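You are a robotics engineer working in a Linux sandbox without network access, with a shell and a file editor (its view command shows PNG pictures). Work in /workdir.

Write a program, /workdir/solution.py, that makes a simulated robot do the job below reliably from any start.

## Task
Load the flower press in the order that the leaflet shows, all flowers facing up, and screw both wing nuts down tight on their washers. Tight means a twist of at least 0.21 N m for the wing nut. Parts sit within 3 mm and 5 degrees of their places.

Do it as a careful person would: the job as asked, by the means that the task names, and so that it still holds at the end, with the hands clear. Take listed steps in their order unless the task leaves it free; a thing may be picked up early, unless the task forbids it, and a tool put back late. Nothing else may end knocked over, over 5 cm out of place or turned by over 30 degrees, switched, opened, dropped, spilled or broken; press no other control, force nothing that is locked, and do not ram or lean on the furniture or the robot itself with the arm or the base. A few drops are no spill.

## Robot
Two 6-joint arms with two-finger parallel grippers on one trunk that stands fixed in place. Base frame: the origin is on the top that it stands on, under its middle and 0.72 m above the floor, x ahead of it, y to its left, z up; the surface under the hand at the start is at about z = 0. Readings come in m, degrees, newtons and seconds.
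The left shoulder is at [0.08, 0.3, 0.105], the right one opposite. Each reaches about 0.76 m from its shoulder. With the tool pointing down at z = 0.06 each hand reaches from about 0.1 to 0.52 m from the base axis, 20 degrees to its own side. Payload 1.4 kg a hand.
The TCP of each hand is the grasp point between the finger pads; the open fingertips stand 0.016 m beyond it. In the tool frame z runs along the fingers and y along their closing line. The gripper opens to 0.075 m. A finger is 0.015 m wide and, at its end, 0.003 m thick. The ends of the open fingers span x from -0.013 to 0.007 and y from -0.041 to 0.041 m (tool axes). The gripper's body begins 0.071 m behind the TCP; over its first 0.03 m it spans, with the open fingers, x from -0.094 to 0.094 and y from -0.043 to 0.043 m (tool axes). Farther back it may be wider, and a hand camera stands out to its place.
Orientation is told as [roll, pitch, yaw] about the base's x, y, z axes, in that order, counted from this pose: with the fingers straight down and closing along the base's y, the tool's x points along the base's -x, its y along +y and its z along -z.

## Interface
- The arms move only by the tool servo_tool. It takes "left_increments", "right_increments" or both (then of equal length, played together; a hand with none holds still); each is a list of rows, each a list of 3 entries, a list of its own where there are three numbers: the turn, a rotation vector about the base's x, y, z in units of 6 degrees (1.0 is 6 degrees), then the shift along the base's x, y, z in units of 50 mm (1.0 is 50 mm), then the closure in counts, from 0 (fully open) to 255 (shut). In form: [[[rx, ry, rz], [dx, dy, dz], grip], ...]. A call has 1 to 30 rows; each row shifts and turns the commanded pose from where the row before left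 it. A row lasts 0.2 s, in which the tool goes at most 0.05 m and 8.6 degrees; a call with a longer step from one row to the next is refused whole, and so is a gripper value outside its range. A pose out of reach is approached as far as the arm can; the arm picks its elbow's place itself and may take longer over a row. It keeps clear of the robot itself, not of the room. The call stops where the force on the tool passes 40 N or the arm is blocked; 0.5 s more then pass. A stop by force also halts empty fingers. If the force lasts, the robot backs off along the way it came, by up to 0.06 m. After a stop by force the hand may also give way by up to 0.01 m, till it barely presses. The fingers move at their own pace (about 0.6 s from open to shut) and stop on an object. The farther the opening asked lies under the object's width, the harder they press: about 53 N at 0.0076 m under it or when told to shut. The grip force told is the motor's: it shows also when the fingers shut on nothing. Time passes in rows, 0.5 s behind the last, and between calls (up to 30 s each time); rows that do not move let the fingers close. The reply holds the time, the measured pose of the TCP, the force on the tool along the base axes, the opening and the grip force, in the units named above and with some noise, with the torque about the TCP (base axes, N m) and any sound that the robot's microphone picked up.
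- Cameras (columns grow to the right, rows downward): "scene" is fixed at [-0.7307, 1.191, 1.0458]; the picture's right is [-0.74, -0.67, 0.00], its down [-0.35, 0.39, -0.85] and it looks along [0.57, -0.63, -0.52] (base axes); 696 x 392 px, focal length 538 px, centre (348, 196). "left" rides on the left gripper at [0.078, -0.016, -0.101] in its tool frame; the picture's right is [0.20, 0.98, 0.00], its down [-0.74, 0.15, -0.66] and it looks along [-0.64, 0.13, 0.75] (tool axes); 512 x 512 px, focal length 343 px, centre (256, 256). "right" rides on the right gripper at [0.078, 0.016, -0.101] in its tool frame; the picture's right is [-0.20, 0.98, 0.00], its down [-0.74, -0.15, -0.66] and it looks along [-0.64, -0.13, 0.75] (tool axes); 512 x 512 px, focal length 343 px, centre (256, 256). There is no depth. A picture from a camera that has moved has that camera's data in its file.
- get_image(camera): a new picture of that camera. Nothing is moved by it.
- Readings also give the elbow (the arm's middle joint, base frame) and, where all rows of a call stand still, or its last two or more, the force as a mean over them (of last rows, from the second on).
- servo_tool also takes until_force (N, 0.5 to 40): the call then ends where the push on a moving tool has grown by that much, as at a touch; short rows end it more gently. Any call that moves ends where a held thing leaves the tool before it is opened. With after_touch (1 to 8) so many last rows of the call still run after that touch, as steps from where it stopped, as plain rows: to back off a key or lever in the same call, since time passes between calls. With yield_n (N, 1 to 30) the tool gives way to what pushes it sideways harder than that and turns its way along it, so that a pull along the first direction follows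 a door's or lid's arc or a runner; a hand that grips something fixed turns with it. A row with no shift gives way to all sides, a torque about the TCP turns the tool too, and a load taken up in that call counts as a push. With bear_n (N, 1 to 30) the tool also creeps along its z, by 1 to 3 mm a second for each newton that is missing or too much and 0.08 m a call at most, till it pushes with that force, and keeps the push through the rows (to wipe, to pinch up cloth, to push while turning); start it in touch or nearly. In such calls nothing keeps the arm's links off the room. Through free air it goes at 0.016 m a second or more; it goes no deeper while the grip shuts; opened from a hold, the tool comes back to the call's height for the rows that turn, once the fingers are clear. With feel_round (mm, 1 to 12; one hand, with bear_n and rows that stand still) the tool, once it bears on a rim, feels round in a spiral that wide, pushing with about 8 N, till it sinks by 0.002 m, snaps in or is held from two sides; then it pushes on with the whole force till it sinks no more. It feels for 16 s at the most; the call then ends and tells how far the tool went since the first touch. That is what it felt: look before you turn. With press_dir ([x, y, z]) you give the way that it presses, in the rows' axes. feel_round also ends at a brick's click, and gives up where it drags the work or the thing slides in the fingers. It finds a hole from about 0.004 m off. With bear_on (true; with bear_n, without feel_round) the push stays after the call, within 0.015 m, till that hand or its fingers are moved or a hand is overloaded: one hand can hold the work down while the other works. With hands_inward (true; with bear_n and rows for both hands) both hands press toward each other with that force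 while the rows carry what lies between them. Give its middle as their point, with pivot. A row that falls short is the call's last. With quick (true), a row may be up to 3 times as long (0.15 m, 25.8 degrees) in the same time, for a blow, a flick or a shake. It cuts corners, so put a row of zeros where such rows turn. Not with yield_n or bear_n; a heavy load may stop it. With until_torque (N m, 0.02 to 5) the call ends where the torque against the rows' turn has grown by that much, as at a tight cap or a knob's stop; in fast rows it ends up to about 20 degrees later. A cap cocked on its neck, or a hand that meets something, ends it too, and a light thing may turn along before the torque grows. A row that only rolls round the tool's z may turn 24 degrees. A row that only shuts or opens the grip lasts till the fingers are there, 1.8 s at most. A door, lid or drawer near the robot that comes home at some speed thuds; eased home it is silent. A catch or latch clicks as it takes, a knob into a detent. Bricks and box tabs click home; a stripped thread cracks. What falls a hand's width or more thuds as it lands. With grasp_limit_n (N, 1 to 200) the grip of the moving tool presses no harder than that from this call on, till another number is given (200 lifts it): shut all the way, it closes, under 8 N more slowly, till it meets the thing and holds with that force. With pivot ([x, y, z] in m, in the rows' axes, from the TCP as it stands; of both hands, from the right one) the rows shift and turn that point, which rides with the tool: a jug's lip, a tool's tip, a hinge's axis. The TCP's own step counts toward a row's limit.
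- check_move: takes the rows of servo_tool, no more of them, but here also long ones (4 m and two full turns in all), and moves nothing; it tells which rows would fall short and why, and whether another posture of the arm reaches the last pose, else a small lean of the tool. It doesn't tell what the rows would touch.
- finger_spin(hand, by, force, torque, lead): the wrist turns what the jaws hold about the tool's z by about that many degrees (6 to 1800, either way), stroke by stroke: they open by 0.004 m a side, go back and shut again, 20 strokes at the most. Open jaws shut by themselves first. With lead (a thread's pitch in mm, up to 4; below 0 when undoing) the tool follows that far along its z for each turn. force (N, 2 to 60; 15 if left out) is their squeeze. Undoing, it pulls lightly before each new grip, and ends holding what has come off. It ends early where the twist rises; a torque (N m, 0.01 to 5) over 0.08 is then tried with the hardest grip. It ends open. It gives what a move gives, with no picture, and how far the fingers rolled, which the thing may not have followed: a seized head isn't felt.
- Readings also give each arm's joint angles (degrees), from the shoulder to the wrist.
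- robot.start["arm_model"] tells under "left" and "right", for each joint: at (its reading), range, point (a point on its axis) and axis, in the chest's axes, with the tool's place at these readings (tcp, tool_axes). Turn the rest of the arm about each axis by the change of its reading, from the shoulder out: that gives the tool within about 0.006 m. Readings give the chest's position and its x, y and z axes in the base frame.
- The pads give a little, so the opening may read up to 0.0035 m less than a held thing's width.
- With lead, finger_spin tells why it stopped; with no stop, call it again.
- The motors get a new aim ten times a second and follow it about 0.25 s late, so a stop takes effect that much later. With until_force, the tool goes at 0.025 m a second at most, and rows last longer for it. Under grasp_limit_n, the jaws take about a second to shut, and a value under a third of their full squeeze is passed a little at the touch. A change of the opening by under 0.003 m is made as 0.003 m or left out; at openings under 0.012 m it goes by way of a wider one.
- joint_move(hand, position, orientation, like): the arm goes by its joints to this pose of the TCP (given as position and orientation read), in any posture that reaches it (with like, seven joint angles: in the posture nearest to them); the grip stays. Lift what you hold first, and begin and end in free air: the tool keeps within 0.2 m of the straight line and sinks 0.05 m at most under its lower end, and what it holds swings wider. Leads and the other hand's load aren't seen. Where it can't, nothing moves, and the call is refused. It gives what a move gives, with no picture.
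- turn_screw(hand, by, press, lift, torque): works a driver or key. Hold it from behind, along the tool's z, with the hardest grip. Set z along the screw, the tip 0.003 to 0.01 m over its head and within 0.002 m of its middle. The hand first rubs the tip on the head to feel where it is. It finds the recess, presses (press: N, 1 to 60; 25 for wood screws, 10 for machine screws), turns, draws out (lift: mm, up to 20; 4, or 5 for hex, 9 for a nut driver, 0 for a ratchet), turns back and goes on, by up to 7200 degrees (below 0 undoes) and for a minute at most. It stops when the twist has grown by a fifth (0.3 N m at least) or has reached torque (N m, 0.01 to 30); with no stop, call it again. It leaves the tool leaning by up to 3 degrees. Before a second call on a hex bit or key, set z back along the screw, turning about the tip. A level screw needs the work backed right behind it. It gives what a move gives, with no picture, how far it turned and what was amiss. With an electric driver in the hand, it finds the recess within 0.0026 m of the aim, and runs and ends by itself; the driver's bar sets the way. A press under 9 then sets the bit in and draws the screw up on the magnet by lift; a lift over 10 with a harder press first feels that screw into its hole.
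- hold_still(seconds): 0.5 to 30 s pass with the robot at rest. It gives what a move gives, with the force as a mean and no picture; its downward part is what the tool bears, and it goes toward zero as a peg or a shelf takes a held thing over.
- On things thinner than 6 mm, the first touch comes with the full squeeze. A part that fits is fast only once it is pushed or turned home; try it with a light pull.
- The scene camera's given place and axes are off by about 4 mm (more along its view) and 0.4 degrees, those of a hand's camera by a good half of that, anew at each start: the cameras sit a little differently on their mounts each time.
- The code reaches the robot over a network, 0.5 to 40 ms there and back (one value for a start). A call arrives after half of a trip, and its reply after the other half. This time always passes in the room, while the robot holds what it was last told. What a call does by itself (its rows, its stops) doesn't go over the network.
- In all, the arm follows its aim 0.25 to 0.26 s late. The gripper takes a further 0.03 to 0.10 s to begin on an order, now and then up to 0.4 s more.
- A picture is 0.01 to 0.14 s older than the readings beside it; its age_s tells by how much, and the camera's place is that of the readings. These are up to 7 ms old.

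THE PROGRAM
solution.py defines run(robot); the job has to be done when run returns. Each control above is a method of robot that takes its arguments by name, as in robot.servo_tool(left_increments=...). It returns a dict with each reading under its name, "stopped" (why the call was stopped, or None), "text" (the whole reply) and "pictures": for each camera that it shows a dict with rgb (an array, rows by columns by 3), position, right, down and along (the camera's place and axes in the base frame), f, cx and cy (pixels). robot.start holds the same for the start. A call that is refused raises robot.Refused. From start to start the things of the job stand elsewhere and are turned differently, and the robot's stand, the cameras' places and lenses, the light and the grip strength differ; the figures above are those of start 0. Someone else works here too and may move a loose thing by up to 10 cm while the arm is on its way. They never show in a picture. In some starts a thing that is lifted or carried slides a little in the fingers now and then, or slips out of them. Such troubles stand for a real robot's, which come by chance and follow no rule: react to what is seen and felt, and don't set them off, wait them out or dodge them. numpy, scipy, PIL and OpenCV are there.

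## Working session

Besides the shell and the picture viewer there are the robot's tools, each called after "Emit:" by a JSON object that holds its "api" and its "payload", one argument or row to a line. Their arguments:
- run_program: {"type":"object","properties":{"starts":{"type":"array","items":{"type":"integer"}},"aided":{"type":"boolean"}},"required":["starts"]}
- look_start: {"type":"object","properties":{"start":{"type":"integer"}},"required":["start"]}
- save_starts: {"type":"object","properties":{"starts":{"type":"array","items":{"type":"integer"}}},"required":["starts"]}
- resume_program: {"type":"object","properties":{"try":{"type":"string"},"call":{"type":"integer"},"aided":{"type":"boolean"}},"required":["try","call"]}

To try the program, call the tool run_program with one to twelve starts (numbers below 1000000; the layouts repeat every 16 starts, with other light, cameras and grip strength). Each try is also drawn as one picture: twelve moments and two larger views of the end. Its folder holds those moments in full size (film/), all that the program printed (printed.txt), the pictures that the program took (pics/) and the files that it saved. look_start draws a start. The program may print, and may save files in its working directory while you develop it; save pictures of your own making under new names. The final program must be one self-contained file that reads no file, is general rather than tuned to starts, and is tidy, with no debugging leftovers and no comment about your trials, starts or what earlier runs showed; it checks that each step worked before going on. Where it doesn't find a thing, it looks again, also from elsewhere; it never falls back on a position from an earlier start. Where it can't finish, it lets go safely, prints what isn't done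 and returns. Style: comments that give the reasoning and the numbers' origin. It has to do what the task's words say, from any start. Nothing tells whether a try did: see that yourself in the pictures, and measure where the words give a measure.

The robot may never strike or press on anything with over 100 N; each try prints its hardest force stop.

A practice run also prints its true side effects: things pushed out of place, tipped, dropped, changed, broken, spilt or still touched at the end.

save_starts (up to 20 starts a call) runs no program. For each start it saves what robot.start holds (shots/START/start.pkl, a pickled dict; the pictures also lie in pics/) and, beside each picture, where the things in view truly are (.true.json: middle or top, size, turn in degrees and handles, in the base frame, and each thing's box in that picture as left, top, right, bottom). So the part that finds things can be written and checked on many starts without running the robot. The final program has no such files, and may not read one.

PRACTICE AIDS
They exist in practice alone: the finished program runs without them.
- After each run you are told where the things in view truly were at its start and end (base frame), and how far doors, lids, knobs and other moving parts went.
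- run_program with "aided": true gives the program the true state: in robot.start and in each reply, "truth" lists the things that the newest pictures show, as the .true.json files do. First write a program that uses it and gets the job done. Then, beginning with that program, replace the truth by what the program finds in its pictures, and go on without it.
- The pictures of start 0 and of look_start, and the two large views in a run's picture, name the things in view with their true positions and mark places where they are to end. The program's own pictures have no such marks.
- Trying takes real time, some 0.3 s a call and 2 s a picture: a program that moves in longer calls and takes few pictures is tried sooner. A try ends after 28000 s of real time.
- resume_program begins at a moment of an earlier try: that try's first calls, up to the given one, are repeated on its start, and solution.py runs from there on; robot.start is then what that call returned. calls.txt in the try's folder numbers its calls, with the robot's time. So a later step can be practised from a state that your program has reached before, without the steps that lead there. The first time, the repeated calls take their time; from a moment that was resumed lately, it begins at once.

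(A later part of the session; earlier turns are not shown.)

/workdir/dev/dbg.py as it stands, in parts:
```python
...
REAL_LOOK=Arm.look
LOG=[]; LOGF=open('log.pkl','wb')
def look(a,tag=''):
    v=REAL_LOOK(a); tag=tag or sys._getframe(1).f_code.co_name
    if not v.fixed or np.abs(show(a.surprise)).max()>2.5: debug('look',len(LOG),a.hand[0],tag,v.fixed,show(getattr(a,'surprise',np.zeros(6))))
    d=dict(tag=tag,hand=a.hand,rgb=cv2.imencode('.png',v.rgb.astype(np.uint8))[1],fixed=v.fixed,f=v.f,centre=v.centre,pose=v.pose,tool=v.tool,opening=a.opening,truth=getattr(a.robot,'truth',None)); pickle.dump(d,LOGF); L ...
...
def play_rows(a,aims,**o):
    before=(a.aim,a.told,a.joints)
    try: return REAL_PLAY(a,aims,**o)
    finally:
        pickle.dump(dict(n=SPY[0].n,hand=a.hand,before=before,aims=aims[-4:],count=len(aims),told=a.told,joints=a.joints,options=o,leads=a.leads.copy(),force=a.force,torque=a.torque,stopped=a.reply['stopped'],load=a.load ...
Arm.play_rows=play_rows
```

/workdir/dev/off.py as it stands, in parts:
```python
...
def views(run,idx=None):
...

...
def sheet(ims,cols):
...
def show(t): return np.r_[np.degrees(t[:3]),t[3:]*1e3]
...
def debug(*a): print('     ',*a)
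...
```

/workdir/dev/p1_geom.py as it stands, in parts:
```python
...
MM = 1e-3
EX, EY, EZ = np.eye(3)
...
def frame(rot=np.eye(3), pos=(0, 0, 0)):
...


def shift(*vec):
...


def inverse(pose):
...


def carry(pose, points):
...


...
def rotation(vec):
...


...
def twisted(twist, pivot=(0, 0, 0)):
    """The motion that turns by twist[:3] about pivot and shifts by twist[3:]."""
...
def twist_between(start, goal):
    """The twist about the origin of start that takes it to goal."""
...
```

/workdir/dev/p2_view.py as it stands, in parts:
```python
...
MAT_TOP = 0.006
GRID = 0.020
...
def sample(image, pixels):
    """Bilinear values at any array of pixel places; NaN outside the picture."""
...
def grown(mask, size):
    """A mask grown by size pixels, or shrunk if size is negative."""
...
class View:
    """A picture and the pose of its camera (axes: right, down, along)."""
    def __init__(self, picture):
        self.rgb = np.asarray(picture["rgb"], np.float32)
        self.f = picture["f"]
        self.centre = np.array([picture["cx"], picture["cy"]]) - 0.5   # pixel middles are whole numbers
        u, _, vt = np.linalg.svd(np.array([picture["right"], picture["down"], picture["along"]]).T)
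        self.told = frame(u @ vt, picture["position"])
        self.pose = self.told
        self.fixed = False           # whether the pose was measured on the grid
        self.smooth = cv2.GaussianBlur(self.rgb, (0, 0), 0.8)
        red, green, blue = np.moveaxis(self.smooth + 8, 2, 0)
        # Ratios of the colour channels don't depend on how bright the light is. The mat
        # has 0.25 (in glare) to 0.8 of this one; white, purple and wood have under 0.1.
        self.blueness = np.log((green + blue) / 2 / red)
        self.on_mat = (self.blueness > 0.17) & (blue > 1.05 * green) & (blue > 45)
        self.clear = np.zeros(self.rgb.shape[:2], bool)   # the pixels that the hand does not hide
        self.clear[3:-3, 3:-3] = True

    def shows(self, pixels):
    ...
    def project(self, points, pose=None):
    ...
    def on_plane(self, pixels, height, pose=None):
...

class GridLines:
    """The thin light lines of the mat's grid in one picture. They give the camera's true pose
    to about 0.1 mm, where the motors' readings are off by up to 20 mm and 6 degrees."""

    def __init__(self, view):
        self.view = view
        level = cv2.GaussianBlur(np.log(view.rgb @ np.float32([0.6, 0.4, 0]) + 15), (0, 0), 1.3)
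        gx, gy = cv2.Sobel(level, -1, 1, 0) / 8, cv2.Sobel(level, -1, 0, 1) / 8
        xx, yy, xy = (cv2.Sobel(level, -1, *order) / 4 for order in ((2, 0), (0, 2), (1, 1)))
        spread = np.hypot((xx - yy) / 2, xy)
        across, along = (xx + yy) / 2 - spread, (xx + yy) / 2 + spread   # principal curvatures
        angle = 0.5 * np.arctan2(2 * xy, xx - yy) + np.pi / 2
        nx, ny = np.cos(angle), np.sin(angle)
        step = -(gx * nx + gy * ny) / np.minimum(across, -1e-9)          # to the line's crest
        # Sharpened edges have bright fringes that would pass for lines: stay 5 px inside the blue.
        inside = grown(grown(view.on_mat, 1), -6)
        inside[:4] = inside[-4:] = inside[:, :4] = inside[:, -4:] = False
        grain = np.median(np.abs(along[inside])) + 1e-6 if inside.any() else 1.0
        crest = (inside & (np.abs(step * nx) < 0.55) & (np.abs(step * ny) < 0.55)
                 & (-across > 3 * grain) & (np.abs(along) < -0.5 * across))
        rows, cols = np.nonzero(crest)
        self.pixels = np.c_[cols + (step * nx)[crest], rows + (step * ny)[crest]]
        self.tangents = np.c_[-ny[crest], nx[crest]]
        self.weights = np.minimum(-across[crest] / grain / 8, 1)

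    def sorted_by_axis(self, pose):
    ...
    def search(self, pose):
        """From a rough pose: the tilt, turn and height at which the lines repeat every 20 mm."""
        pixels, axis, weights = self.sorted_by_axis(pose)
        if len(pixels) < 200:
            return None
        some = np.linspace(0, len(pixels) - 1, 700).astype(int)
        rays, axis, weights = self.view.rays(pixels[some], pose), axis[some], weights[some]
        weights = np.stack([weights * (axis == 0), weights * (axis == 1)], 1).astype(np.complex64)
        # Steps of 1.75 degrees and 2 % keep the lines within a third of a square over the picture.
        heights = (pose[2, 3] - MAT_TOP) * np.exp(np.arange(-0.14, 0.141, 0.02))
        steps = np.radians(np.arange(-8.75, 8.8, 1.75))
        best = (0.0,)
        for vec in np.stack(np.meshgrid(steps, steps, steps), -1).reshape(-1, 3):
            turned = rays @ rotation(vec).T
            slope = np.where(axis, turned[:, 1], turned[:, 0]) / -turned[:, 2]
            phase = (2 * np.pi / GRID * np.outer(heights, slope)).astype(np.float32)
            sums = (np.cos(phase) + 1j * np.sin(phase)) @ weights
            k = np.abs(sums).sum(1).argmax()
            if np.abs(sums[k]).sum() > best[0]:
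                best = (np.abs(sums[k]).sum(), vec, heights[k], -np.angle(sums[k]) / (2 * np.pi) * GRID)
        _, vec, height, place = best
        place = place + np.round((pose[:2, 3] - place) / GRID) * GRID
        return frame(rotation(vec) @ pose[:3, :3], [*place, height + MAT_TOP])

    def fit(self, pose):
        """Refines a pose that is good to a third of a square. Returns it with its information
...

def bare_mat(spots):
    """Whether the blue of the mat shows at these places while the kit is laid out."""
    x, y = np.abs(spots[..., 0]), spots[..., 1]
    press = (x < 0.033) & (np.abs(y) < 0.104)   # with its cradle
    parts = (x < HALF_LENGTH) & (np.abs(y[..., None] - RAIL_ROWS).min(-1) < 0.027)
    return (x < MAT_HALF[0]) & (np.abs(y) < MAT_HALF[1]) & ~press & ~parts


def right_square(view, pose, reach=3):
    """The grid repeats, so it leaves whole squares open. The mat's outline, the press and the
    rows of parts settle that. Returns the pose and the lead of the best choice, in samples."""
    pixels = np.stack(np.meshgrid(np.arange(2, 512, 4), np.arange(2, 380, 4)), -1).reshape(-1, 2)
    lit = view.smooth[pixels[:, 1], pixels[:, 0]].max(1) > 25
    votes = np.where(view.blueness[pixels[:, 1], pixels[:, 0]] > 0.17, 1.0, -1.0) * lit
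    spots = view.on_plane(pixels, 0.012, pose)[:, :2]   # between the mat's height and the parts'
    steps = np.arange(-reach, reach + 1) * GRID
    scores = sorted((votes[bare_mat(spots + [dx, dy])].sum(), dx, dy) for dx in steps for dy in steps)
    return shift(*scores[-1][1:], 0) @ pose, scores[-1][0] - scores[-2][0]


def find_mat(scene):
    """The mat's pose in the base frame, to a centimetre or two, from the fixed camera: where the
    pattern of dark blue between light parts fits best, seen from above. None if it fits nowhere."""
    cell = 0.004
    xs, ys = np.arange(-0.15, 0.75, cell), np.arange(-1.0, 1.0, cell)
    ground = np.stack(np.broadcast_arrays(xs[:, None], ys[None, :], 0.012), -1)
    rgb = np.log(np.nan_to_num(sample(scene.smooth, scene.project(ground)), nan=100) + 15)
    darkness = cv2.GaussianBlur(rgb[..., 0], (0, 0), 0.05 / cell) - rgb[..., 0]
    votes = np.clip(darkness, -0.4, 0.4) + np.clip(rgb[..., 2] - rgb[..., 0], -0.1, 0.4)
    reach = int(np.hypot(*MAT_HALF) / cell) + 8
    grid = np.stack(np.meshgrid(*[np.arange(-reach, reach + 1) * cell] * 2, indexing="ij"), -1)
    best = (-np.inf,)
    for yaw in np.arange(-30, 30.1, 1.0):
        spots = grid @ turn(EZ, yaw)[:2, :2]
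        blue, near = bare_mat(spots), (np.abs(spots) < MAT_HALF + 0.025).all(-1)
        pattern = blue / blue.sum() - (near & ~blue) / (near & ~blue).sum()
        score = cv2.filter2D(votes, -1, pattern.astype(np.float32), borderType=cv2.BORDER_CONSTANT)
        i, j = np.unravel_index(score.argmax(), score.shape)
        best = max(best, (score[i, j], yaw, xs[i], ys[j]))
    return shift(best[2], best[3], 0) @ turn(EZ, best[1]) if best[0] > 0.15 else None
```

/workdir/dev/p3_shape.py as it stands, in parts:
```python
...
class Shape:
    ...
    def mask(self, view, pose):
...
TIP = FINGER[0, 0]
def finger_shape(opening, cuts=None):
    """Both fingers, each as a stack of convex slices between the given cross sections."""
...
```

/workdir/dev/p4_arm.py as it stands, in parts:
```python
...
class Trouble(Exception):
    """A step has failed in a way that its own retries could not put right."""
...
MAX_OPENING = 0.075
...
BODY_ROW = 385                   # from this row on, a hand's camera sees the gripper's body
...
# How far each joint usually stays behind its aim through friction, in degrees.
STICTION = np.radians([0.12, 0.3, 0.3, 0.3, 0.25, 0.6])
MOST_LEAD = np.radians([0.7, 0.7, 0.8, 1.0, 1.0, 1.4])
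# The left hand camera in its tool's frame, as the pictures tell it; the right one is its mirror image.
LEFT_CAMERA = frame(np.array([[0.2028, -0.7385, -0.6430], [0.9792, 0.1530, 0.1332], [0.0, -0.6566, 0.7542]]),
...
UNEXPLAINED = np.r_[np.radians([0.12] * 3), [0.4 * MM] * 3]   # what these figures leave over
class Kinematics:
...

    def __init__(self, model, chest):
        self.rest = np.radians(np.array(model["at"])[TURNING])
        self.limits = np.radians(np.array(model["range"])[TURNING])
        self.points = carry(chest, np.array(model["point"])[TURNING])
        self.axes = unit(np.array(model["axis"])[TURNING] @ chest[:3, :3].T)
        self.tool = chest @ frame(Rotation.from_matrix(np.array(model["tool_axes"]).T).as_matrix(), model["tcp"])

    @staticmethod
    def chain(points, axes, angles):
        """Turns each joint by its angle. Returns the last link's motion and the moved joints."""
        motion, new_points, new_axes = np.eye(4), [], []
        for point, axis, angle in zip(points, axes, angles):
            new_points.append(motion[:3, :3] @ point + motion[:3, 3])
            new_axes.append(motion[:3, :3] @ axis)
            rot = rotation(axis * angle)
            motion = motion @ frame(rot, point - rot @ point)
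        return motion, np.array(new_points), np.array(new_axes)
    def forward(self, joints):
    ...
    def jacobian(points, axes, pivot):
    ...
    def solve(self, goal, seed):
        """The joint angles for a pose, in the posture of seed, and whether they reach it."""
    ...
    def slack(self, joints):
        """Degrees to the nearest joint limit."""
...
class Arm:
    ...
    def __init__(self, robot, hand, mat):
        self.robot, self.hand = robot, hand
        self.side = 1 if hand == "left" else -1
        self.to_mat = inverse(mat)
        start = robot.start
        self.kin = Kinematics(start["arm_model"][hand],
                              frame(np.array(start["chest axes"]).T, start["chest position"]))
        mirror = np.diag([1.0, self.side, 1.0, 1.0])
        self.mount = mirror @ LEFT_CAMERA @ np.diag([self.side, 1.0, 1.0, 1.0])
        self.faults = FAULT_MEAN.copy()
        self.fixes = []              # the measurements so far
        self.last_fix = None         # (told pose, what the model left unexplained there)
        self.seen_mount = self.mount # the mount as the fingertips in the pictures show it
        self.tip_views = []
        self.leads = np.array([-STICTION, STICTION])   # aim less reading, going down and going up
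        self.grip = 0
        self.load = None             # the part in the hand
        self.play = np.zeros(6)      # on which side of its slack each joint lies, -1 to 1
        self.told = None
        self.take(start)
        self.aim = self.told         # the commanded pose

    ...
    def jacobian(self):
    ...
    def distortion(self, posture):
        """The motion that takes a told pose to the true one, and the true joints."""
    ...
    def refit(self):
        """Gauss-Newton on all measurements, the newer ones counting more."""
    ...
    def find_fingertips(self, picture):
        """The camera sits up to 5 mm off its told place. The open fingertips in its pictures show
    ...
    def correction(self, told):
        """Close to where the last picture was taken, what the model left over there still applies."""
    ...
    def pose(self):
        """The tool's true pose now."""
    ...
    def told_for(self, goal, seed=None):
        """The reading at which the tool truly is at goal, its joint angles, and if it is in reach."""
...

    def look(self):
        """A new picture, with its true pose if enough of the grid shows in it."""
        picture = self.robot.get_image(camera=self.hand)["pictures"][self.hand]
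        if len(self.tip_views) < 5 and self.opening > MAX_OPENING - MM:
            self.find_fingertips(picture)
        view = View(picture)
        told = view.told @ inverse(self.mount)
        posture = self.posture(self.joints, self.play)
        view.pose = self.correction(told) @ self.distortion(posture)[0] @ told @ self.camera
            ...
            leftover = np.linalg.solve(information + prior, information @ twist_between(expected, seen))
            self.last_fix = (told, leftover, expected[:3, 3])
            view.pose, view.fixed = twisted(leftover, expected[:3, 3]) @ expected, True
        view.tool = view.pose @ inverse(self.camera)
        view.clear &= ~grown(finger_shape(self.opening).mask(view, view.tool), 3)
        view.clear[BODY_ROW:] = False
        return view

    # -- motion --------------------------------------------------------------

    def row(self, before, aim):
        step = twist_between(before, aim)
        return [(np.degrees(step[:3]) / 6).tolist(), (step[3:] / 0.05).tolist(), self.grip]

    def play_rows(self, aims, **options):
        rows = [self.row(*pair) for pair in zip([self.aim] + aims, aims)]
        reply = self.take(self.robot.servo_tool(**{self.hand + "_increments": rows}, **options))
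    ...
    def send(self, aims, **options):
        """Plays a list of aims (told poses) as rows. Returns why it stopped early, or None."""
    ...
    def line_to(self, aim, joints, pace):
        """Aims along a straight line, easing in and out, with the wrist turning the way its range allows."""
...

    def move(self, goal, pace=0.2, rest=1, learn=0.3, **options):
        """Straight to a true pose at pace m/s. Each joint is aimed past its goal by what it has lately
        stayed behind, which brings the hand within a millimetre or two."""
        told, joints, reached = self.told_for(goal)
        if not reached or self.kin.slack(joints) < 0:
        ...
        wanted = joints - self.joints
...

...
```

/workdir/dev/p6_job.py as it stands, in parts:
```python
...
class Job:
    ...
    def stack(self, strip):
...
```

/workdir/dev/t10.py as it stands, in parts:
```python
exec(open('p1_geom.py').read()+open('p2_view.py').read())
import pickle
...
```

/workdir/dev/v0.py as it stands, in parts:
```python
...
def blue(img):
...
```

```bash
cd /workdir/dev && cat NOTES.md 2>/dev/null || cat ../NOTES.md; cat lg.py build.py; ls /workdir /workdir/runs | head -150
```

```text
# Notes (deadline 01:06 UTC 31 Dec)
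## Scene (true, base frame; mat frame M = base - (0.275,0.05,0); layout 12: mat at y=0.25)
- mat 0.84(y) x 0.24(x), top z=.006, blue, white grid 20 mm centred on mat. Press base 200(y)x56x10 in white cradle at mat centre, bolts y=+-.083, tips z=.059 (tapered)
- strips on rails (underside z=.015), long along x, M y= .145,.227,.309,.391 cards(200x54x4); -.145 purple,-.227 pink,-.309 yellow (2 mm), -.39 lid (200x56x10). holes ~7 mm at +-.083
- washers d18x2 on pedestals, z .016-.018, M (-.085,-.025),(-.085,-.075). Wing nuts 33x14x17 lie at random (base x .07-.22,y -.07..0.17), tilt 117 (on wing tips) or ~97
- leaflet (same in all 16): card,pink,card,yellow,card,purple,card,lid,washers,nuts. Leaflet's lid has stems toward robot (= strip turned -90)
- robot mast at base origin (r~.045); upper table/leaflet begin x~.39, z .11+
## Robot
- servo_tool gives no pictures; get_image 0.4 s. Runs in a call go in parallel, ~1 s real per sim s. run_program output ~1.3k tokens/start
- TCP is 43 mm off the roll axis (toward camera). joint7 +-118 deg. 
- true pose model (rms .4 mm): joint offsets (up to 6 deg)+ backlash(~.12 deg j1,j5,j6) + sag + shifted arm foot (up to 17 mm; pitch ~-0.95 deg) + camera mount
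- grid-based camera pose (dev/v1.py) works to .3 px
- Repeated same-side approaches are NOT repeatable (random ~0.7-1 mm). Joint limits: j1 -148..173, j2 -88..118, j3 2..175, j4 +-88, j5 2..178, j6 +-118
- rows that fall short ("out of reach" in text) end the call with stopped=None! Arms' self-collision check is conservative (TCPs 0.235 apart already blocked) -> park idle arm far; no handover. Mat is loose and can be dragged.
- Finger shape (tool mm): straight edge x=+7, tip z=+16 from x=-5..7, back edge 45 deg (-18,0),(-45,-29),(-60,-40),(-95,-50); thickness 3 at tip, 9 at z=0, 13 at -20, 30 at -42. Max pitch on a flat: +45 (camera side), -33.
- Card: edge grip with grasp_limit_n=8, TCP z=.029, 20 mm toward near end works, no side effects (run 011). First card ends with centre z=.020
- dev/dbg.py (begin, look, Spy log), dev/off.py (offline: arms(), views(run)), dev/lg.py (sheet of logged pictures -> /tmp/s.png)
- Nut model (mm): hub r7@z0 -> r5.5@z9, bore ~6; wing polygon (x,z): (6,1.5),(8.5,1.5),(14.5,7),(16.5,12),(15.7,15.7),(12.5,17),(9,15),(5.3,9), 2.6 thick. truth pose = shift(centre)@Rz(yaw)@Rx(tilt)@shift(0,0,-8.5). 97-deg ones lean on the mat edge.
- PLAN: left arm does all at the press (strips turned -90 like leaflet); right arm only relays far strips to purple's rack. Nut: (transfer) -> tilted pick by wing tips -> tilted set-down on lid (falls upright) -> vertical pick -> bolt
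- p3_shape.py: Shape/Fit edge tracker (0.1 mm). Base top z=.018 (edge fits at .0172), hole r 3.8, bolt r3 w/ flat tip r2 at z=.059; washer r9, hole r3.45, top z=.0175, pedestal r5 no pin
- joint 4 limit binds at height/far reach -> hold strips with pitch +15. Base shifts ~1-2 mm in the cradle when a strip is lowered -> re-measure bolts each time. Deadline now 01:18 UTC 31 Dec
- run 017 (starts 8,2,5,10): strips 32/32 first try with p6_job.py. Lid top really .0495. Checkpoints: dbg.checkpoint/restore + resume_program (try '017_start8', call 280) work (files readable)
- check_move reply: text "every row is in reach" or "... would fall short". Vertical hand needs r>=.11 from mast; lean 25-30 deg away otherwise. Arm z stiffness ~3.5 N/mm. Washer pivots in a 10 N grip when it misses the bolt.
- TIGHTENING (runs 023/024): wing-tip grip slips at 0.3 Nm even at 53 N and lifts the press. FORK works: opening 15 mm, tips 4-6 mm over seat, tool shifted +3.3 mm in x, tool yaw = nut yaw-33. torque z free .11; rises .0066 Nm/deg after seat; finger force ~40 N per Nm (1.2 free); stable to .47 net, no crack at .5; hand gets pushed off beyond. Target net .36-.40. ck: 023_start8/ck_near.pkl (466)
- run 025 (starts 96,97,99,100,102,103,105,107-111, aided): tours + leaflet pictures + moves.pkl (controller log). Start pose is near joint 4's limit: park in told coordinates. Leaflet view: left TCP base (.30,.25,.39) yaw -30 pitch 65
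import sys,pickle,glob,cv2,numpy as np
# lg.py run cols scale idx[:x0,y0,x1,y1] ...
exec(open('/workdir/dev/off.py').read()); log=load(sys.argv[1]); cols,scale=int(sys.argv[2]),float(sys.argv[3]); ims=[]
for a in sys.argv[4:]:
    k,_,box=a.partition(':'); d=log[int(k)]; im=pic(d)[...,::-1]
    if box: x0,y0,x1,y1=map(int,box.split(',')); im=im[y0:y1,x0:x1]
    im=cv2.resize(np.ascontiguousarray(im),None,fx=scale,fy=scale,interpolation=cv2.INTER_AREA if scale<1 else cv2.INTER_CUBIC)
    cv2.putText(im,'%s %s'%(k,d['tag']),(4,14),0,.5,(0,255,0),1); ims.append(im)
h=max(i.shape[0] for i in ims); w=max(i.shape[1] for i in ims); rows=(len(ims)+cols-1)//cols
S=np.zeros((rows*h,cols*w,3),np.uint8)
for k,im in enumerate(ims): S[k//cols*h:k//cols*h+im.shape[0],k%cols*w:k%cols*w+im.shape[1]]=im
cv2.imwrite('/tmp/s.png',S)
import sys,glob
parts=sorted(glob.glob('/workdir/dev/p[0-9]*_*.py'))
src=''.join(open(p).read() for p in parts)
for e in sys.argv[1:]: src+='\n\n'+open('/workdir/dev/'+e).read()
open('/workdir/solution.py','w').write(src)
compile(src,'solution.py','exec')
/workdir:
NOTES.md
dev
pics
runs
shots
solution.py
start0

/workdir/runs:
002_start1
003_start2
004_start1
004_start24
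004_start6
005_start8
006_start8
007_start3
007_start8
008_start8
009_start8
010_start8
011_start8
012_start14
013_start14
014_start14
015_start14
016_start14
017_start10
017_start2
017_start5
017_start8
018_start8
019_start8
020_start8
021_start8
022_start8
023_start8
024_start8
025_start100
025_start102
025_start103
025_start105
025_start107
025_start108
025_start109
025_start110
025_start111
025_start96
025_start97
025_start99
```

```bash
cd /workdir/dev && cat > t27.py <<'EOF'
exec(open('/workdir/dev/off.py').read())
for s in (96,97,99,100,102,103,105,107,108,109,110,111):
    vs=[v for v in views(f'025_start{s}') if v.d['tag']=='tour']
    for hand in('right','left'):
        out=[]
        for v in vs:
            if v.d['hand']!=hand: continue
            b=v.blueness[v.clear]
            out.append('%d[%.2f %.2f %.2f]'%(v.d['fixed'],*np.percentile(b,[10,50,90])))
        print(s,hand[0],' '.join(out))
ims=[]
for s in (109,110):
    vs=[v for v in views(f'025_start{s}') if v.d['tag']=='tour' and v.d['hand']=='left'][:4]
    ims+=[cv2.resize(v.rgb[:385,:,::-1].astype(np.uint8),None,fx=.7,fy=.7,interpolation=cv2.INTER_AREA) for v in vs]
    ims+=[cv2.resize(cv2.applyColorMap(np.clip(v.blueness[:385]*200+128,0,255).astype(np.uint8),cv2.COLORMAP_JET),None,fx=.7,fy=.7,interpolation=cv2.INTER_AREA) for v in vs]
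sheet(ims,4)
EOF
python3 t27.py
```

```text
96 r 1[-0.45 -0.12 0.31] 1[-0.43 -0.08 0.43] 1[-0.52 -0.05 0.46] 1[-0.38 -0.03 0.46] 1[-0.44 -0.16 0.37] 1[-0.46 -0.05 0.40] 1[-0.58 -0.16 0.20]
96 l 1[-0.48 -0.26 0.25] 1[-0.53 -0.30 0.34] 1[-0.48 -0.15 0.39] 1[-0.51 -0.03 0.38] 1[-0.31 -0.14 0.26] 1[-0.33 -0.13 0.28] 1[-0.43 -0.00 0.37] 1[-0.50 -0.02 0.39]
97 r 1[-0.63 -0.18 0.30] 1[-0.49 -0.10 0.43] 1[-0.58 -0.07 0.45] 1[-0.48 -0.05 0.46] 1[-0.52 -0.25 0.40] 1[-0.50 -0.07 0.40] 1[-0.72 -0.25 0.20]
97 l 0[-0.63 -0.44 0.16] 1[-0.65 -0.46 0.25] 1[-0.61 -0.25 0.31] 1[-0.65 -0.13 0.30] 1[-0.49 -0.25 0.20] 1[-0.50 -0.25 0.23] 1[-0.58 -0.10 0.29] 1[-0.64 -0.11 0.30]
99 r 1[-0.50 -0.11 0.26] 1[-0.46 -0.08 0.36] 1[-0.56 -0.05 0.40] 1[-0.28 -0.04 0.39] 1[-0.37 -0.16 0.32] 1[-0.47 -0.05 0.33] 1[-0.54 -0.14 0.17]
99 l 1[-0.40 -0.22 0.21] 1[-0.42 -0.26 0.28] 1[-0.44 -0.13 0.29] 1[-0.47 -0.04 0.28] 1[-0.27 -0.12 0.19] 1[-0.28 -0.12 0.22] 1[-0.39 -0.01 0.27] 1[-0.44 -0.03 0.28]
100 r 1[-0.47 -0.08 0.40] 1[-0.43 -0.05 0.54] 1[-0.55 -0.01 0.54] 1[-0.36 -0.01 0.56] 1[-0.48 -0.19 0.50] 1[-0.47 -0.01 0.52] 1[-0.60 -0.11 0.23]
100 l 1[-0.51 -0.35 0.31] 1[-0.51 -0.37 0.36] 1[-0.48 -0.14 0.37] 1[-0.52 -0.03 0.39] 1[-0.45 -0.15 0.29] 1[-0.40 -0.16 0.36] 1[-0.50 -0.01 0.39] 1[-0.49 -0.01 0.39]
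102 r 1[-0.47 -0.08 0.40] 1[-0.41 -0.07 0.50] 1[-0.52 -0.04 0.51] 1[-0.40 -0.02 0.53] 1[-0.44 -0.19 0.48] 1[-0.41 -0.03 0.48] 1[-0.61 -0.17 0.28]
102 l 0[-0.47 -0.27 0.36] 1[-0.49 -0.30 0.42] 1[-0.41 -0.08 0.47] 1[-0.42 0.01 0.46] 1[-0.32 -0.09 0.39] 1[-0.32 -0.10 0.43] 1[-0.38 0.11 0.46] 1[-0.41 0.02 0.46]
103 r 1[-0.64 -0.20 0.29] 1[-0.52 -0.11 0.39] 1[-0.63 -0.09 0.40] 1[-0.40 -0.07 0.43] 1[-0.50 -0.26 0.38] 1[-0.51 -0.09 0.36] 1[-0.72 -0.25 0.21]
103 l 1[-0.56 -0.40 0.24] 1[-0.57 -0.41 0.32] 1[-0.56 -0.23 0.37] 1[-0.62 -0.08 0.37] 1[-0.42 -0.20 0.31] 1[-0.46 -0.19 0.33] 1[-0.55 -0.05 0.36] 1[-0.61 -0.07 0.37]
105 r 1[-0.68 -0.28 0.26] 1[-0.59 -0.18 0.34] 1[-0.68 -0.16 0.34] 1[-0.52 -0.13 0.37] 1[-0.59 -0.30 0.33] 1[-0.59 -0.14 0.32] 1[-0.77 -0.32 0.15]
105 l 1[-0.59 -0.38 0.26] 1[-0.57 -0.40 0.34] 1[-0.55 -0.17 0.38] 1[-0.56 -0.07 0.35] 1[-0.42 -0.19 0.29] 1[-0.42 -0.19 0.31] 1[-0.52 -0.01 0.37] 1[-0.55 -0.06 0.36]
107 r 1[-0.49 -0.06 0.40] 1[-0.44 -0.08 0.48] 1[-0.53 -0.04 0.49] 1[-0.38 -0.03 0.52] 1[-0.43 -0.18 0.46] 1[-0.46 -0.03 0.46] 1[-0.61 -0.20 0.29]
107 l 1[-0.47 -0.29 0.34] 1[-0.49 -0.30 0.43] 1[-0.44 -0.09 0.44] 1[-0.46 -0.02 0.42] 1[-0.31 -0.12 0.33] 1[-0.34 -0.13 0.36] 1[-0.39 0.09 0.42] 1[-0.46 -0.00 0.43]
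108 r 1[-0.53 -0.18 0.35] 1[-0.49 -0.12 0.41] 0[-0.71 -0.21 0.21]
108 l 1[-0.57 -0.41 0.26] 1[-0.54 -0.42 0.33] 1[-0.54 -0.13 0.37] 1[-0.54 -0.04 0.37] 1[-0.54 -0.02 0.36] 1[-0.52 -0.03 0.38]
109 r 1[-0.37 -0.07 0.29] 1[-0.40 -0.05 0.41] 1[-0.53 -0.02 0.45] 1[-0.26 -0.01 0.44] 1[-0.33 -0.13 0.37] 1[-0.46 -0.02 0.39] 1[-0.49 -0.09 0.19]
109 l 0[-0.47 -0.31 0.12] 1[-0.46 -0.26 0.19] 0[-0.39 -0.06 0.17] 1[-0.46 -0.09 0.17] 0[-0.37 -0.20 0.14] 0[-0.37 -0.15 0.16] 0[-0.52 -0.15 0.16]
110 r 1[-0.56 -0.10 0.25] 1[-0.48 -0.09 0.37] 1[-0.59 -0.07 0.40] 1[-0.34 -0.05 0.39] 1[-0.45 -0.20 0.33] 1[-0.52 -0.07 0.34] 1[-0.62 -0.17 0.15]
110 l 0[-0.54 -0.37 0.09] 0[-0.54 -0.39 0.16] 1[-0.55 -0.26 0.19] 1[-0.59 -0.13 0.19]
111 r 1[-0.51 -0.10 0.29] 1[-0.39 -0.05 0.49] 1[-0.49 -0.01 0.53] 1[-0.28 -0.01 0.51] 1[-0.43 -0.15 0.44] 1[-0.46 -0.02 0.45] 1[-0.57 -0.11 0.19]
111 l 1[-0.45 -0.29 0.22] 1[-0.45 -0.30 0.31] 1[-0.45 -0.15 0.37] 1[-0.49 -0.02 0.35] 1[-0.33 -0.15 0.26] 1[-0.34 -0.09 0.28] 1[-0.45 -0.03 0.36] 1[-0.45 -0.00 0.35]
```

View /tmp/s.png

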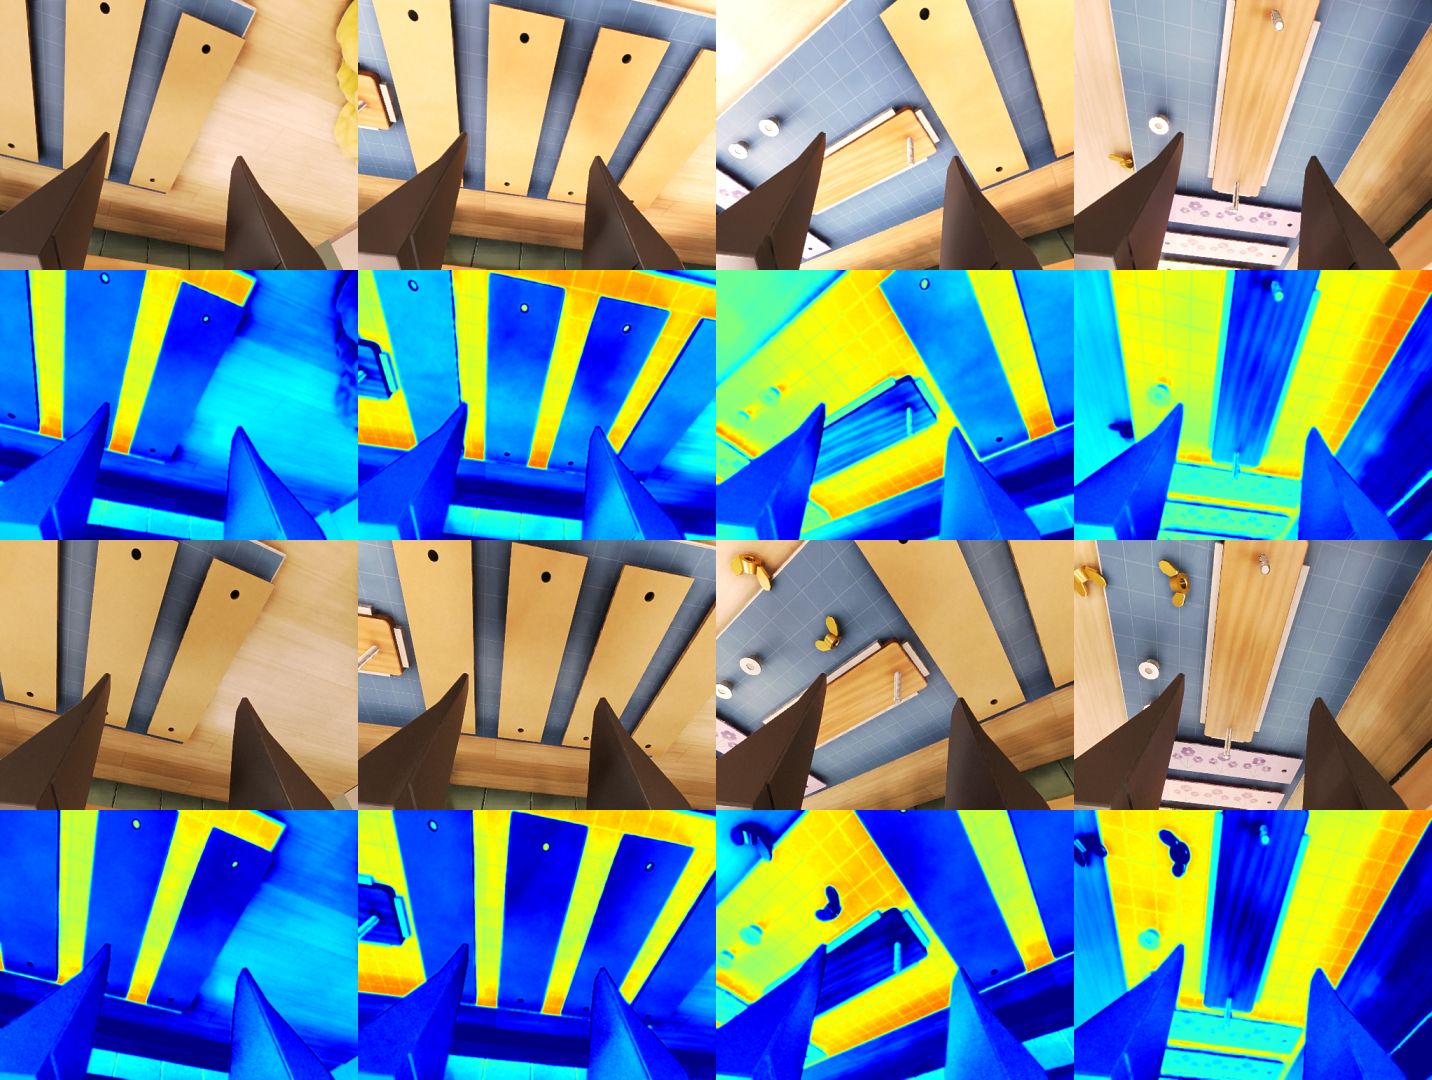

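```bash
cd /workdir/dev && cp -r /workdir/dev /workdir/dev_bak_1729 && python3 - <<'EOF'
s=open('p2_view.py').read()
s=s.replace('''        # Ratios of the colour channels don't depend on how bright the light is. The mat
        # has 0.25 (in glare) to 0.8 of this one; white, purple and wood have under 0.1.
        self.blueness = np.log((green + blue) / 2 / red)
        self.on_mat = (self.blueness > 0.17) & (blue > 1.05 * green) & (blue > 45)
''','''        # Ratios of the colour channels don't depend on how bright the light is. The mat has from
        # 0.05 (glare, in a warm light) to 0.8 of this one, white about 0, wood and card less.
        self.blueness = np.log((green + blue) / 2 / red)
        self.bluish = (self.blueness > -0.02) & (blue > green) & (blue > 45) & (red < 235)
''')
s=s.replace('''        # Sharpened edges have bright fringes that would pass for lines: stay 5 px inside the blue.
        inside = grown(grown(view.on_mat, 1), -6)
        inside[:4] = inside[-4:] = inside[:, :4] = inside[:, -4:] = False
''','''        inside = grown(grown(view.bluish, 1), -4) & view.clear
''')
s=s.replace('''        self.pixels = np.c_[cols + (step * nx)[crest], rows + (step * ny)[crest]]
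        self.tangents = np.c_[-ny[crest], nx[crest]]
        self.weights = np.minimum(-across[crest] / grain / 8, 1)
''','''        normals = np.c_[nx[crest], ny[crest]]
        pixels = np.c_[cols, rows] + step[crest, None] * normals
        # Sharpened edges have bright fringes that would pass for lines, but their two sides differ.
        one, other = (np.log(sample(view.smooth, pixels + side * normals) + 15) for side in (-5, 5))
        line = np.abs(one - other).max(1) < 0.12
        self.pixels, self.tangents = pixels[line], normals[line] @ [[0, 1], [-1, 0]]
        self.weights = np.minimum(-across[crest] / grain / 8, 1)[line]
''')
s=s.replace('''            return None
        return pose, normal   # as''','''            return None
        self.blueness = np.percentile(sample(self.view.blueness, pixels[trust > 0.3]), 5)
        return pose, normal   # as''')
s=s.replace('''def right_square(view, pose, reach=3):''','''def right_square(view, pose, palest, reach=3):''')
s=s.replace('''    votes = np.where(view.blueness[pixels[:, 1], pixels[:, 0]] > 0.17, 1.0, -1.0) * lit
''','''    votes = np.clip((view.blueness[pixels[:, 1], pixels[:, 0]] - (0.7 * palest - 0.04)) / 0.05, -1, 1) * lit
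''')
s=s.replace("lit = view.smooth[pixels[:, 1], pixels[:, 0]].max(1) > 25","lit = view.shows(pixels) & (view.smooth[pixels[:, 1], pixels[:, 0]].max(1) > 25)")
open('p2_view.py','w').write(s)
EOF
cat > t28.py <<'EOF'
exec(open('/workdir/dev/off.py').read())
import time
def one(s):
    out=[]
    for v in views(f'025_start{s}'):
        if v.d['tag']!='tour': continue
        t=time.time(); g=GridLines(v); r=g.search(v.pose); txt='none'
        if r is not None:
            f=g.fit(r)
            if f is None: txt='nofit'
            else:
                r2,lead=right_square(v,f[0],g.blueness); f=g.fit(r2); d=show(twist_between(v.pose,r2 if f is None else f[0]))
                txt='%d%s'%(lead,'' if np.abs(d).max()<1.5 else '(%d,%d,%d)'%tuple(d[3:]))+('' if f else 'X')
        out.append('%s%d:%d/%s'%(v.d['hand'][0],v.d['fixed'],len(g.pixels),txt))
    return '%d '%s+' '.join(out)
from multiprocessing import Pool
for l in Pool(2).map(one,(96,97,99,100,102,103,105,107,108,109,110,111)): print(l)
EOF
time python3 t28.py
```

```text
96 r1:1031/1124 r1:1725/1006 r1:1370/1186 r1:2084/1011 r1:1230/930 r1:1869/628 r1:525/74(2,-1,2) l1:883/789 l1:1644/963 l1:3498/1057 l1:2795/394 l1:1871/793 l1:1711/212 l1:2978/867 l1:3015/233
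97 r1:1193/479 r1:2112/865 r1:1916/1180 r1:2521/1004 r1:1258/903 r1:2240/459 r1:549/79(2,-3,1) l0:839/299(-6,0,-8) l1:1620/946 l1:3503/1016 l1:2779/374 l1:1925/705 l1:1727/176 l1:2986/783 l1:2974/196
99 r1:1240/700 r1:2416/952 r1:2158/1186 r1:2615/1021 r1:1591/927 r1:2331/404 r1:585/67(2,-2,2) l1:925/674 l1:1660/849 l1:3570/991 l1:3203/410 l1:1861/815 l1:1736/225 l1:3165/800 l1:3348/196
100 r1:1493/673 r1:2817/922 r1:2525/1226 r1:2898/1061 r1:1959/964 r1:2546/462 r1:617/84(3,-4,2) l1:792/637(-2,-1,-1) l1:1500/667 l1:3561/972 l1:3011/357 l1:1658/696 l1:1662/140 l1:2950/769 l1:3249/191
102 r1:1178/471 r1:2532/845 r1:2146/1193 r1:2786/987 r1:1436/900 r1:2368/550 r1:601/73(2,-3,1) l0:530/nofit l1:1023/156 l1:3255/991 l1:2759/392 l1:1586/795 l1:1714/162 l1:2859/801 l1:2943/200
103 r1:1002/316 r1:2056/782 r1:1879/1149 r1:2531/979 r1:1094/895 r1:2108/441 r1:590/56(3,-3,2) l1:649/233 l1:1441/812 l1:3377/928 l1:2776/391 l1:1648/659 l1:1668/193 l1:2718/825 l1:2919/182
105 r1:1181/600 r1:2065/922 r1:1963/1142 r1:2585/988 r1:1446/907 r1:2113/541 r1:490/64(2,-2,1) l1:737/265 l1:1589/853 l1:3602/966 l1:2867/414 l1:1693/652 l1:1688/185 l1:3032/788 l1:3088/215
107 r1:953/420 r1:1877/882 r1:1701/1151 r1:2290/1004 r1:1296/907 r1:2048/473 r1:400/51(3,-3,2) l1:683/280(-1,-1,-1) l1:1629/911 l1:3762/1004 l1:2842/421 l1:1849/716 l1:1679/189 l1:3016/831 l1:3076/239
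108 r1:1158/1099 r1:1547/894 r0:602/82(1,-3,1) l1:734/641(-1,-3,-1) l1:1662/682 l1:3494/921 l1:2958/362 l1:2852/735 l1:3216/161
109 r1:1447/712 r1:2463/909 r1:2101/1214 r1:2946/1021 r1:1785/921 r1:2463/604 r1:625/79(2,-2,1) l0:559/197(-10,39,-13) l1:1343/495 l0:3435/932(-3,-3,-3) l1:3072/348(52,54,11) l0:1714/798(30,42,-16) l0:2140/nofit l0:2735/654(31,45,9)
110 r1:1255/501 r1:2467/1003 r1:2047/1209 r1:2676/1038 r1:1627/900 r1:2323/629 r1:631/82(2,-2,1) l0:645/214(1,17,-5) l0:1443/458(2,12,-5) l1:3518/973 l1:2934/367(-8,52,9)
111 r1:1270/238 r1:2705/935 r1:2286/1212 r1:2802/1059 r1:1588/969 r1:2463/470 r1:594/99(1,-1,1) l1:837/391 l1:1605/1011 l1:3391/1075 l1:2899/350 l1:1796/850 l1:1563/196 l1:2875/799 l1:3058/169
real	0m15.560s
user	0m28.325s
sys	0m1.137s
```

```bash
cd /workdir/dev && python3 - <<'EOF'
s=open('p2_view.py').read()
a=s.index('def bare_mat(spots):'); b=s.index('def right_square'); c=s.index('def find_mat')
bare=s[a:b]
s=s[:a].rstrip('\n')+'''

    def right_square(self, pose):
        """The grid repeats, so it leaves whole squares open. The mat's outline, the press and the rows
        of parts settle that. Returns None unless one choice leads the rest by 150 sampled pixels."""
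        view = self.view
        pixels = np.stack(np.meshgrid(np.arange(2, 512, 4), np.arange(2, 512, 4)), -1).reshape(-1, 2)
        pixels = pixels[view.shows(pixels) & (view.smooth[pixels[:, 1], pixels[:, 0]].max(1) > 25)]
        votes = np.clip((view.blueness[pixels[:, 1], pixels[:, 0]] - (0.7 * self.palest - 0.04)) / 0.05, -1, 1)
        spots = view.on_plane(pixels, 0.012, pose)[:, :2]   # between the mat's height and the parts'
        steps = np.arange(-4, 5) * GRID
        scores = sorted((votes[bare_mat(spots + [dx, dy])].sum(), dx, dy) for dx in steps for dy in steps)
        return self.fit(shift(*scores[-1][1:], 0) @ pose) if scores[-1][0] - scores[-2][0] > 150 else None


'''+s[c:]
s=s.replace('class GridLines:',bare+'class GridLines:')
s=s.replace("self.blueness = np.percentile(sample(self.view.blueness, pixels[trust > 0.3]), 5)","self.palest = np.percentile(sample(self.view.blueness, pixels[trust > 0.3]), 5)")
s=s.replace("        return frame(rotation(vec) @ pose[:3, :3], [*place, height + MAT_TOP])","        return self.fit(frame(rotation(vec) @ pose[:3, :3], [*place, height + MAT_TOP]))")
s=s.replace('''        """From a rough pose: the tilt, turn and height at which the lines repeat every 20 mm."""''','''        """Like fit, from a rough pose: first finds the tilt, turn and height at which the lines
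        repeat every 20 mm."""''')
s=s.replace('''        self.view = view
        level =''','''        self.view = view
        self.palest = None           # the mat's least blueness, once its lines have been fitted
        level =''')
open('p2_view.py','w').write(s)

s=open('p4_arm.py').read()
a=s.index('    def look(self):'); b=s.index('    # -- motion')
s=s[:a]+'''    def look(self, afresh=False):
        """A new picture, with its true pose if enough of the grid shows in it. With afresh, the pose
        is found without trusting the model, which needs the kit as it is laid out at first."""
        picture = self.robot.get_image(camera=self.hand)["pictures"][self.hand]
        if len(self.tip_views) < 5 and self.opening > MAX_OPENING - MM:
            self.find_fingertips(picture)
        view = View(picture)
        told = view.told @ inverse(self.mount)
        posture = self.posture(self.joints, self.play)
        view.tool = self.correction(told) @ self.distortion(posture)[0] @ told
        view.pose = view.tool @ self.camera
        view.clear &= ~grown(finger_shape(self.opening).mask(view, view.tool), 3)
        view.clear[BODY_ROW:] = False
        grid = GridLines(view)
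        if afresh:
            found = grid.search(view.pose)
            found = found and grid.right_square(found[0])
        else:
            found = grid.fit(view.pose)
        if found:
            seen, information = found
            view.surprise = twist_between(view.pose, seen)
            self.fixes.append((told, posture, seen,
                               np.linalg.inv(np.linalg.inv(information) + np.diag(UNEXPLAINED ** 2))))
            self.refit()
            expected = self.distortion(posture)[0] @ told @ self.camera
            # Where little of the grid shows, the model has its say in the directions that it leaves open.
            prior = np.diag((2 * UNEXPLAINED) ** -2.0)
            leftover = np.linalg.solve(information + prior, information @ twist_between(expected, seen))
            self.last_fix = (told, leftover, expected[:3, 3])
            view.pose = twisted(leftover, expected[:3, 3]) @ expected
            view.tool = view.pose @ inverse(self.camera)
        return view

'''+s[b:]
a=s.index('    def move(self'); b=s.index('    @staticmethod\n    def over')
s=s[:a]+'''    def move(self, goal, pace=0.2, rest=1, **options):
        """Straight to a true pose at pace m/s. Each joint is aimed past its goal by what friction will
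        keep it behind, which brings the hand within a millimetre or two."""
        told, joints, reached = self.told_for(goal)
        if not reached or self.kin.slack(joints) < 0:
            raise Trouble(f"the {self.hand} hand does not reach {np.round(goal[:3, 3], 3)}")
        jac = self.kin.jacobian(*self.kin.forward(joints)[1:], told[:3, 3])
        wanted = joints - self.joints
        if np.abs(wanted).max() < np.radians(3):
            wanted = np.linalg.solve(jac, twist_between(self.told, told))
        # A wrist joint that sticks can't make a very small step: the first three joints make up for it.
        idle = WRIST & (np.abs(wanted) < STICTION / 2)
        change = np.where(idle, -wanted, 0)
        change[:3] = -np.linalg.solve(jac[3:, :3], jac[3:] @ change)
        behind = np.clip(np.linalg.solve(self.jacobian(), twist_between(self.told, self.aim)), -0.01, 0.01)
        kept = np.where(WRIST, 0.5 * idle, 0.55 ** len(self.line_to(told, joints, pace)))
        lead = np.clip((wanted + change) * np.where(WRIST, 2, 0.35), -STICTION, STICTION) + kept * behind
        aim = twisted(jac @ (change + lead), told[:3, 3]) @ told
        stopped = self.send(self.line_to(aim, joints, pace) + [aim] * rest, **options)
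        if stopped and not options:
            raise Trouble(f"the {self.hand} arm was stopped: {stopped}")
        return stopped

    def settle(self, goal, points=TIP * EZ, level=0.5 * MM, height=0.8 * MM, tries=12):
        """Every move scatters by about 0.7 mm, so try again until the given points of the tool are
        within level of their goal sideways and within height of it vertically."""
        for attempt in range(tries + 1):
            off = np.atleast_2d(carry(self.pose, points) - carry(goal, points))
            miss = max(np.linalg.norm(off[:, :2], axis=1).max() / level, np.abs(off[:, 2]).max() / height)
            if miss < 1 + 0.05 * attempt or attempt == tries:
                return miss
            self.move(goal, 0.05)

    def follow(self, goals, **options):
        """Through a chain of true poses, one to a row, with leads as in move."""
        aims, before, lead = [], self.joints, np.zeros(6)
        for goal in goals:
            told, joints, _ = self.told_for(goal, before)
            lead = np.clip(lead + 2 * (joints - before), -STICTION, STICTION)
            jac = self.kin.jacobian(*self.kin.forward(joints)[1:], told[:3, 3])
            aims.append(twisted(jac @ lead, told[:3, 3]) @ told)
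            before = joints
        return self.send(aims, **options)

'''+s[b:]
s=s.replace('''STICTION = np.radians([0.12, 0.3, 0.3, 0.3, 0.25, 0.6])
MOST_LEAD = np.radians([0.7, 0.7, 0.8, 1.0, 1.0, 1.4])
''','''STICTION = np.radians([0.06, 0.18, 0.16, 0.42, 0.46, 0.58])
WRIST = np.arange(6) > 2
''')
s=s.replace("        self.leads = np.array([-STICTION, STICTION])   # aim less reading, going down and going up\n","")
open('p4_arm.py','w').write(s)
s=open('p2_view.py').read()
s=s.replace("        self.fixed = False           # whether the pose was measured on the grid\n","        self.tool = None             # the pose of the hand that carries the camera\n        self.surprise = None         # from the expected pose to the one measured on the grid, if it was\n")
open('p2_view.py','w').write(s)
s=open('dbg.py').read()
s=s.replace("def look(a,tag=''):\n    v=REAL_LOOK(a); tag=tag or sys._getframe(1).f_code.co_name\n    if not v.fixed or np.abs(show(a.surprise)).max()>2.5: debug('look',len(LOG),a.hand[0],tag,v.fixed,show(getattr(a,'surprise',np.zeros(6))))",
"def look(a,afresh=False,tag=''):\n    v=REAL_LOOK(a,afresh); tag=tag or sys._getframe(1).f_code.co_name; v.fixed=v.surprise is not None; v.n=len(LOG)\n    if afresh or not v.fixed or np.abs(show(v.surprise)).max()>2.5: debug('look',len(LOG),a.hand[0],tag,show(v.surprise) if v.fixed else 'UNFIXED')")
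s=s.replace("leads=a.leads.copy(),","")
open('dbg.py','w').write(s)
EOF
cat > t29.py <<'EOF'
exec(open('/workdir/dev/off.py').read())
ims=[]
for s in (96,97,100,103,105,109,110,111):
    vs=[v for v in views(f'025_start{s}') if v.d['tag']=='tour' and v.d['hand']=='right']
    v=vs[0]
    col=[]
    for y,z in ((-.227,.017),(-.309,.017),(-.39,.025)):
        g=np.stack(np.broadcast_arrays(np.arange(-.1,.1,.0006)[None,:],y-np.arange(-.03,.03,.0006)[:,None],z),-1)
        px=v.project(g); col.append(np.nan_to_num(sample(v.rgb,px))[...,::-1].astype(np.uint8))
    v=vs[1]; g=np.stack(np.broadcast_arrays(np.arange(-.1,.1,.0006)[None,:],-.145-np.arange(-.03,.03,.0006)[:,None],.017),-1)
    col.append(np.nan_to_num(sample(v.rgb,v.project(g)))[...,::-1].astype(np.uint8))
    ims.append(np.vstack(col))
sheet(ims,4)
print(json.dumps(vs[0].d['truth'])[:1500])
EOF
python3 t29.py
```

```text
[{"name": "corrugated card pad", "centre": [0.275, 0.195, 0.017], "size": [0.2, 0.054, 0.004], "yaw": 0.0, "tilt": 0, "foot_top_z": [0.015, 0.019]}, {"name": "flower blotter", "centre": [0.275, -0.177, 0.016], "size": [0.2, 0.054, 0.002], "yaw": 0.0, "tilt": 0, "foot_top_z": [0.015, 0.017]}, {"name": "corrugated card pad", "centre": [0.275, 0.277, 0.017], "size": [0.2, 0.054, 0.004], "yaw": 0.0, "tilt": 0, "foot_top_z": [0.015, 0.019]}, {"name": "flower blotter", "centre": [0.275, -0.259, 0.016], "size": [0.2, 0.054, 0.002], "yaw": 0.0, "tilt": 0, "foot_top_z": [0.015, 0.017]}, {"name": "corrugated card pad", "centre": [0.275, 0.359, 0.017], "size": [0.2, 0.054, 0.004], "yaw": 0.0, "tilt": 0, "foot_top_z": [0.015, 0.019]}, {"name": "flower blotter", "centre": [0.275, -0.095, 0.016], "size": [0.2, 0.054, 0.002], "yaw": 0.0, "tilt": 0, "foot_top_z": [0.015, 0.017]}, {"name": "corrugated card pad",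 "centre": [0.275, 0.441, 0.017], "size": [0.2, 0.054, 0.004], "yaw": 0.0, "tilt": 0, "foot_top_z": [0.015, 0.019]}, {"name": "flower press lid", "centre": [0.275, -0.34, 0.02], "size": [0.2, 0.056, 0.01], "yaw": 0.0, "tilt": 0, "foot_top_z": [0.015, 0.025]}, {"name": "wing nut", "centre": [0.09, -0.006, 0.005], "size": [0.033, 0.014, 0.017], "yaw": 150.0, "tilt": 117, "foot_top_z": [-0.005, 0.015]}, {"name": "wing nut", "centre": [0.206, 0.098, 0.011], "size": [0.033, 0.014, 0.017], "yaw": -133.0, "tilt": 117, "foot_top_z": [0.001, 0.021]}, {"name": "yellow t-shirt", "centre": [0.14, 
```

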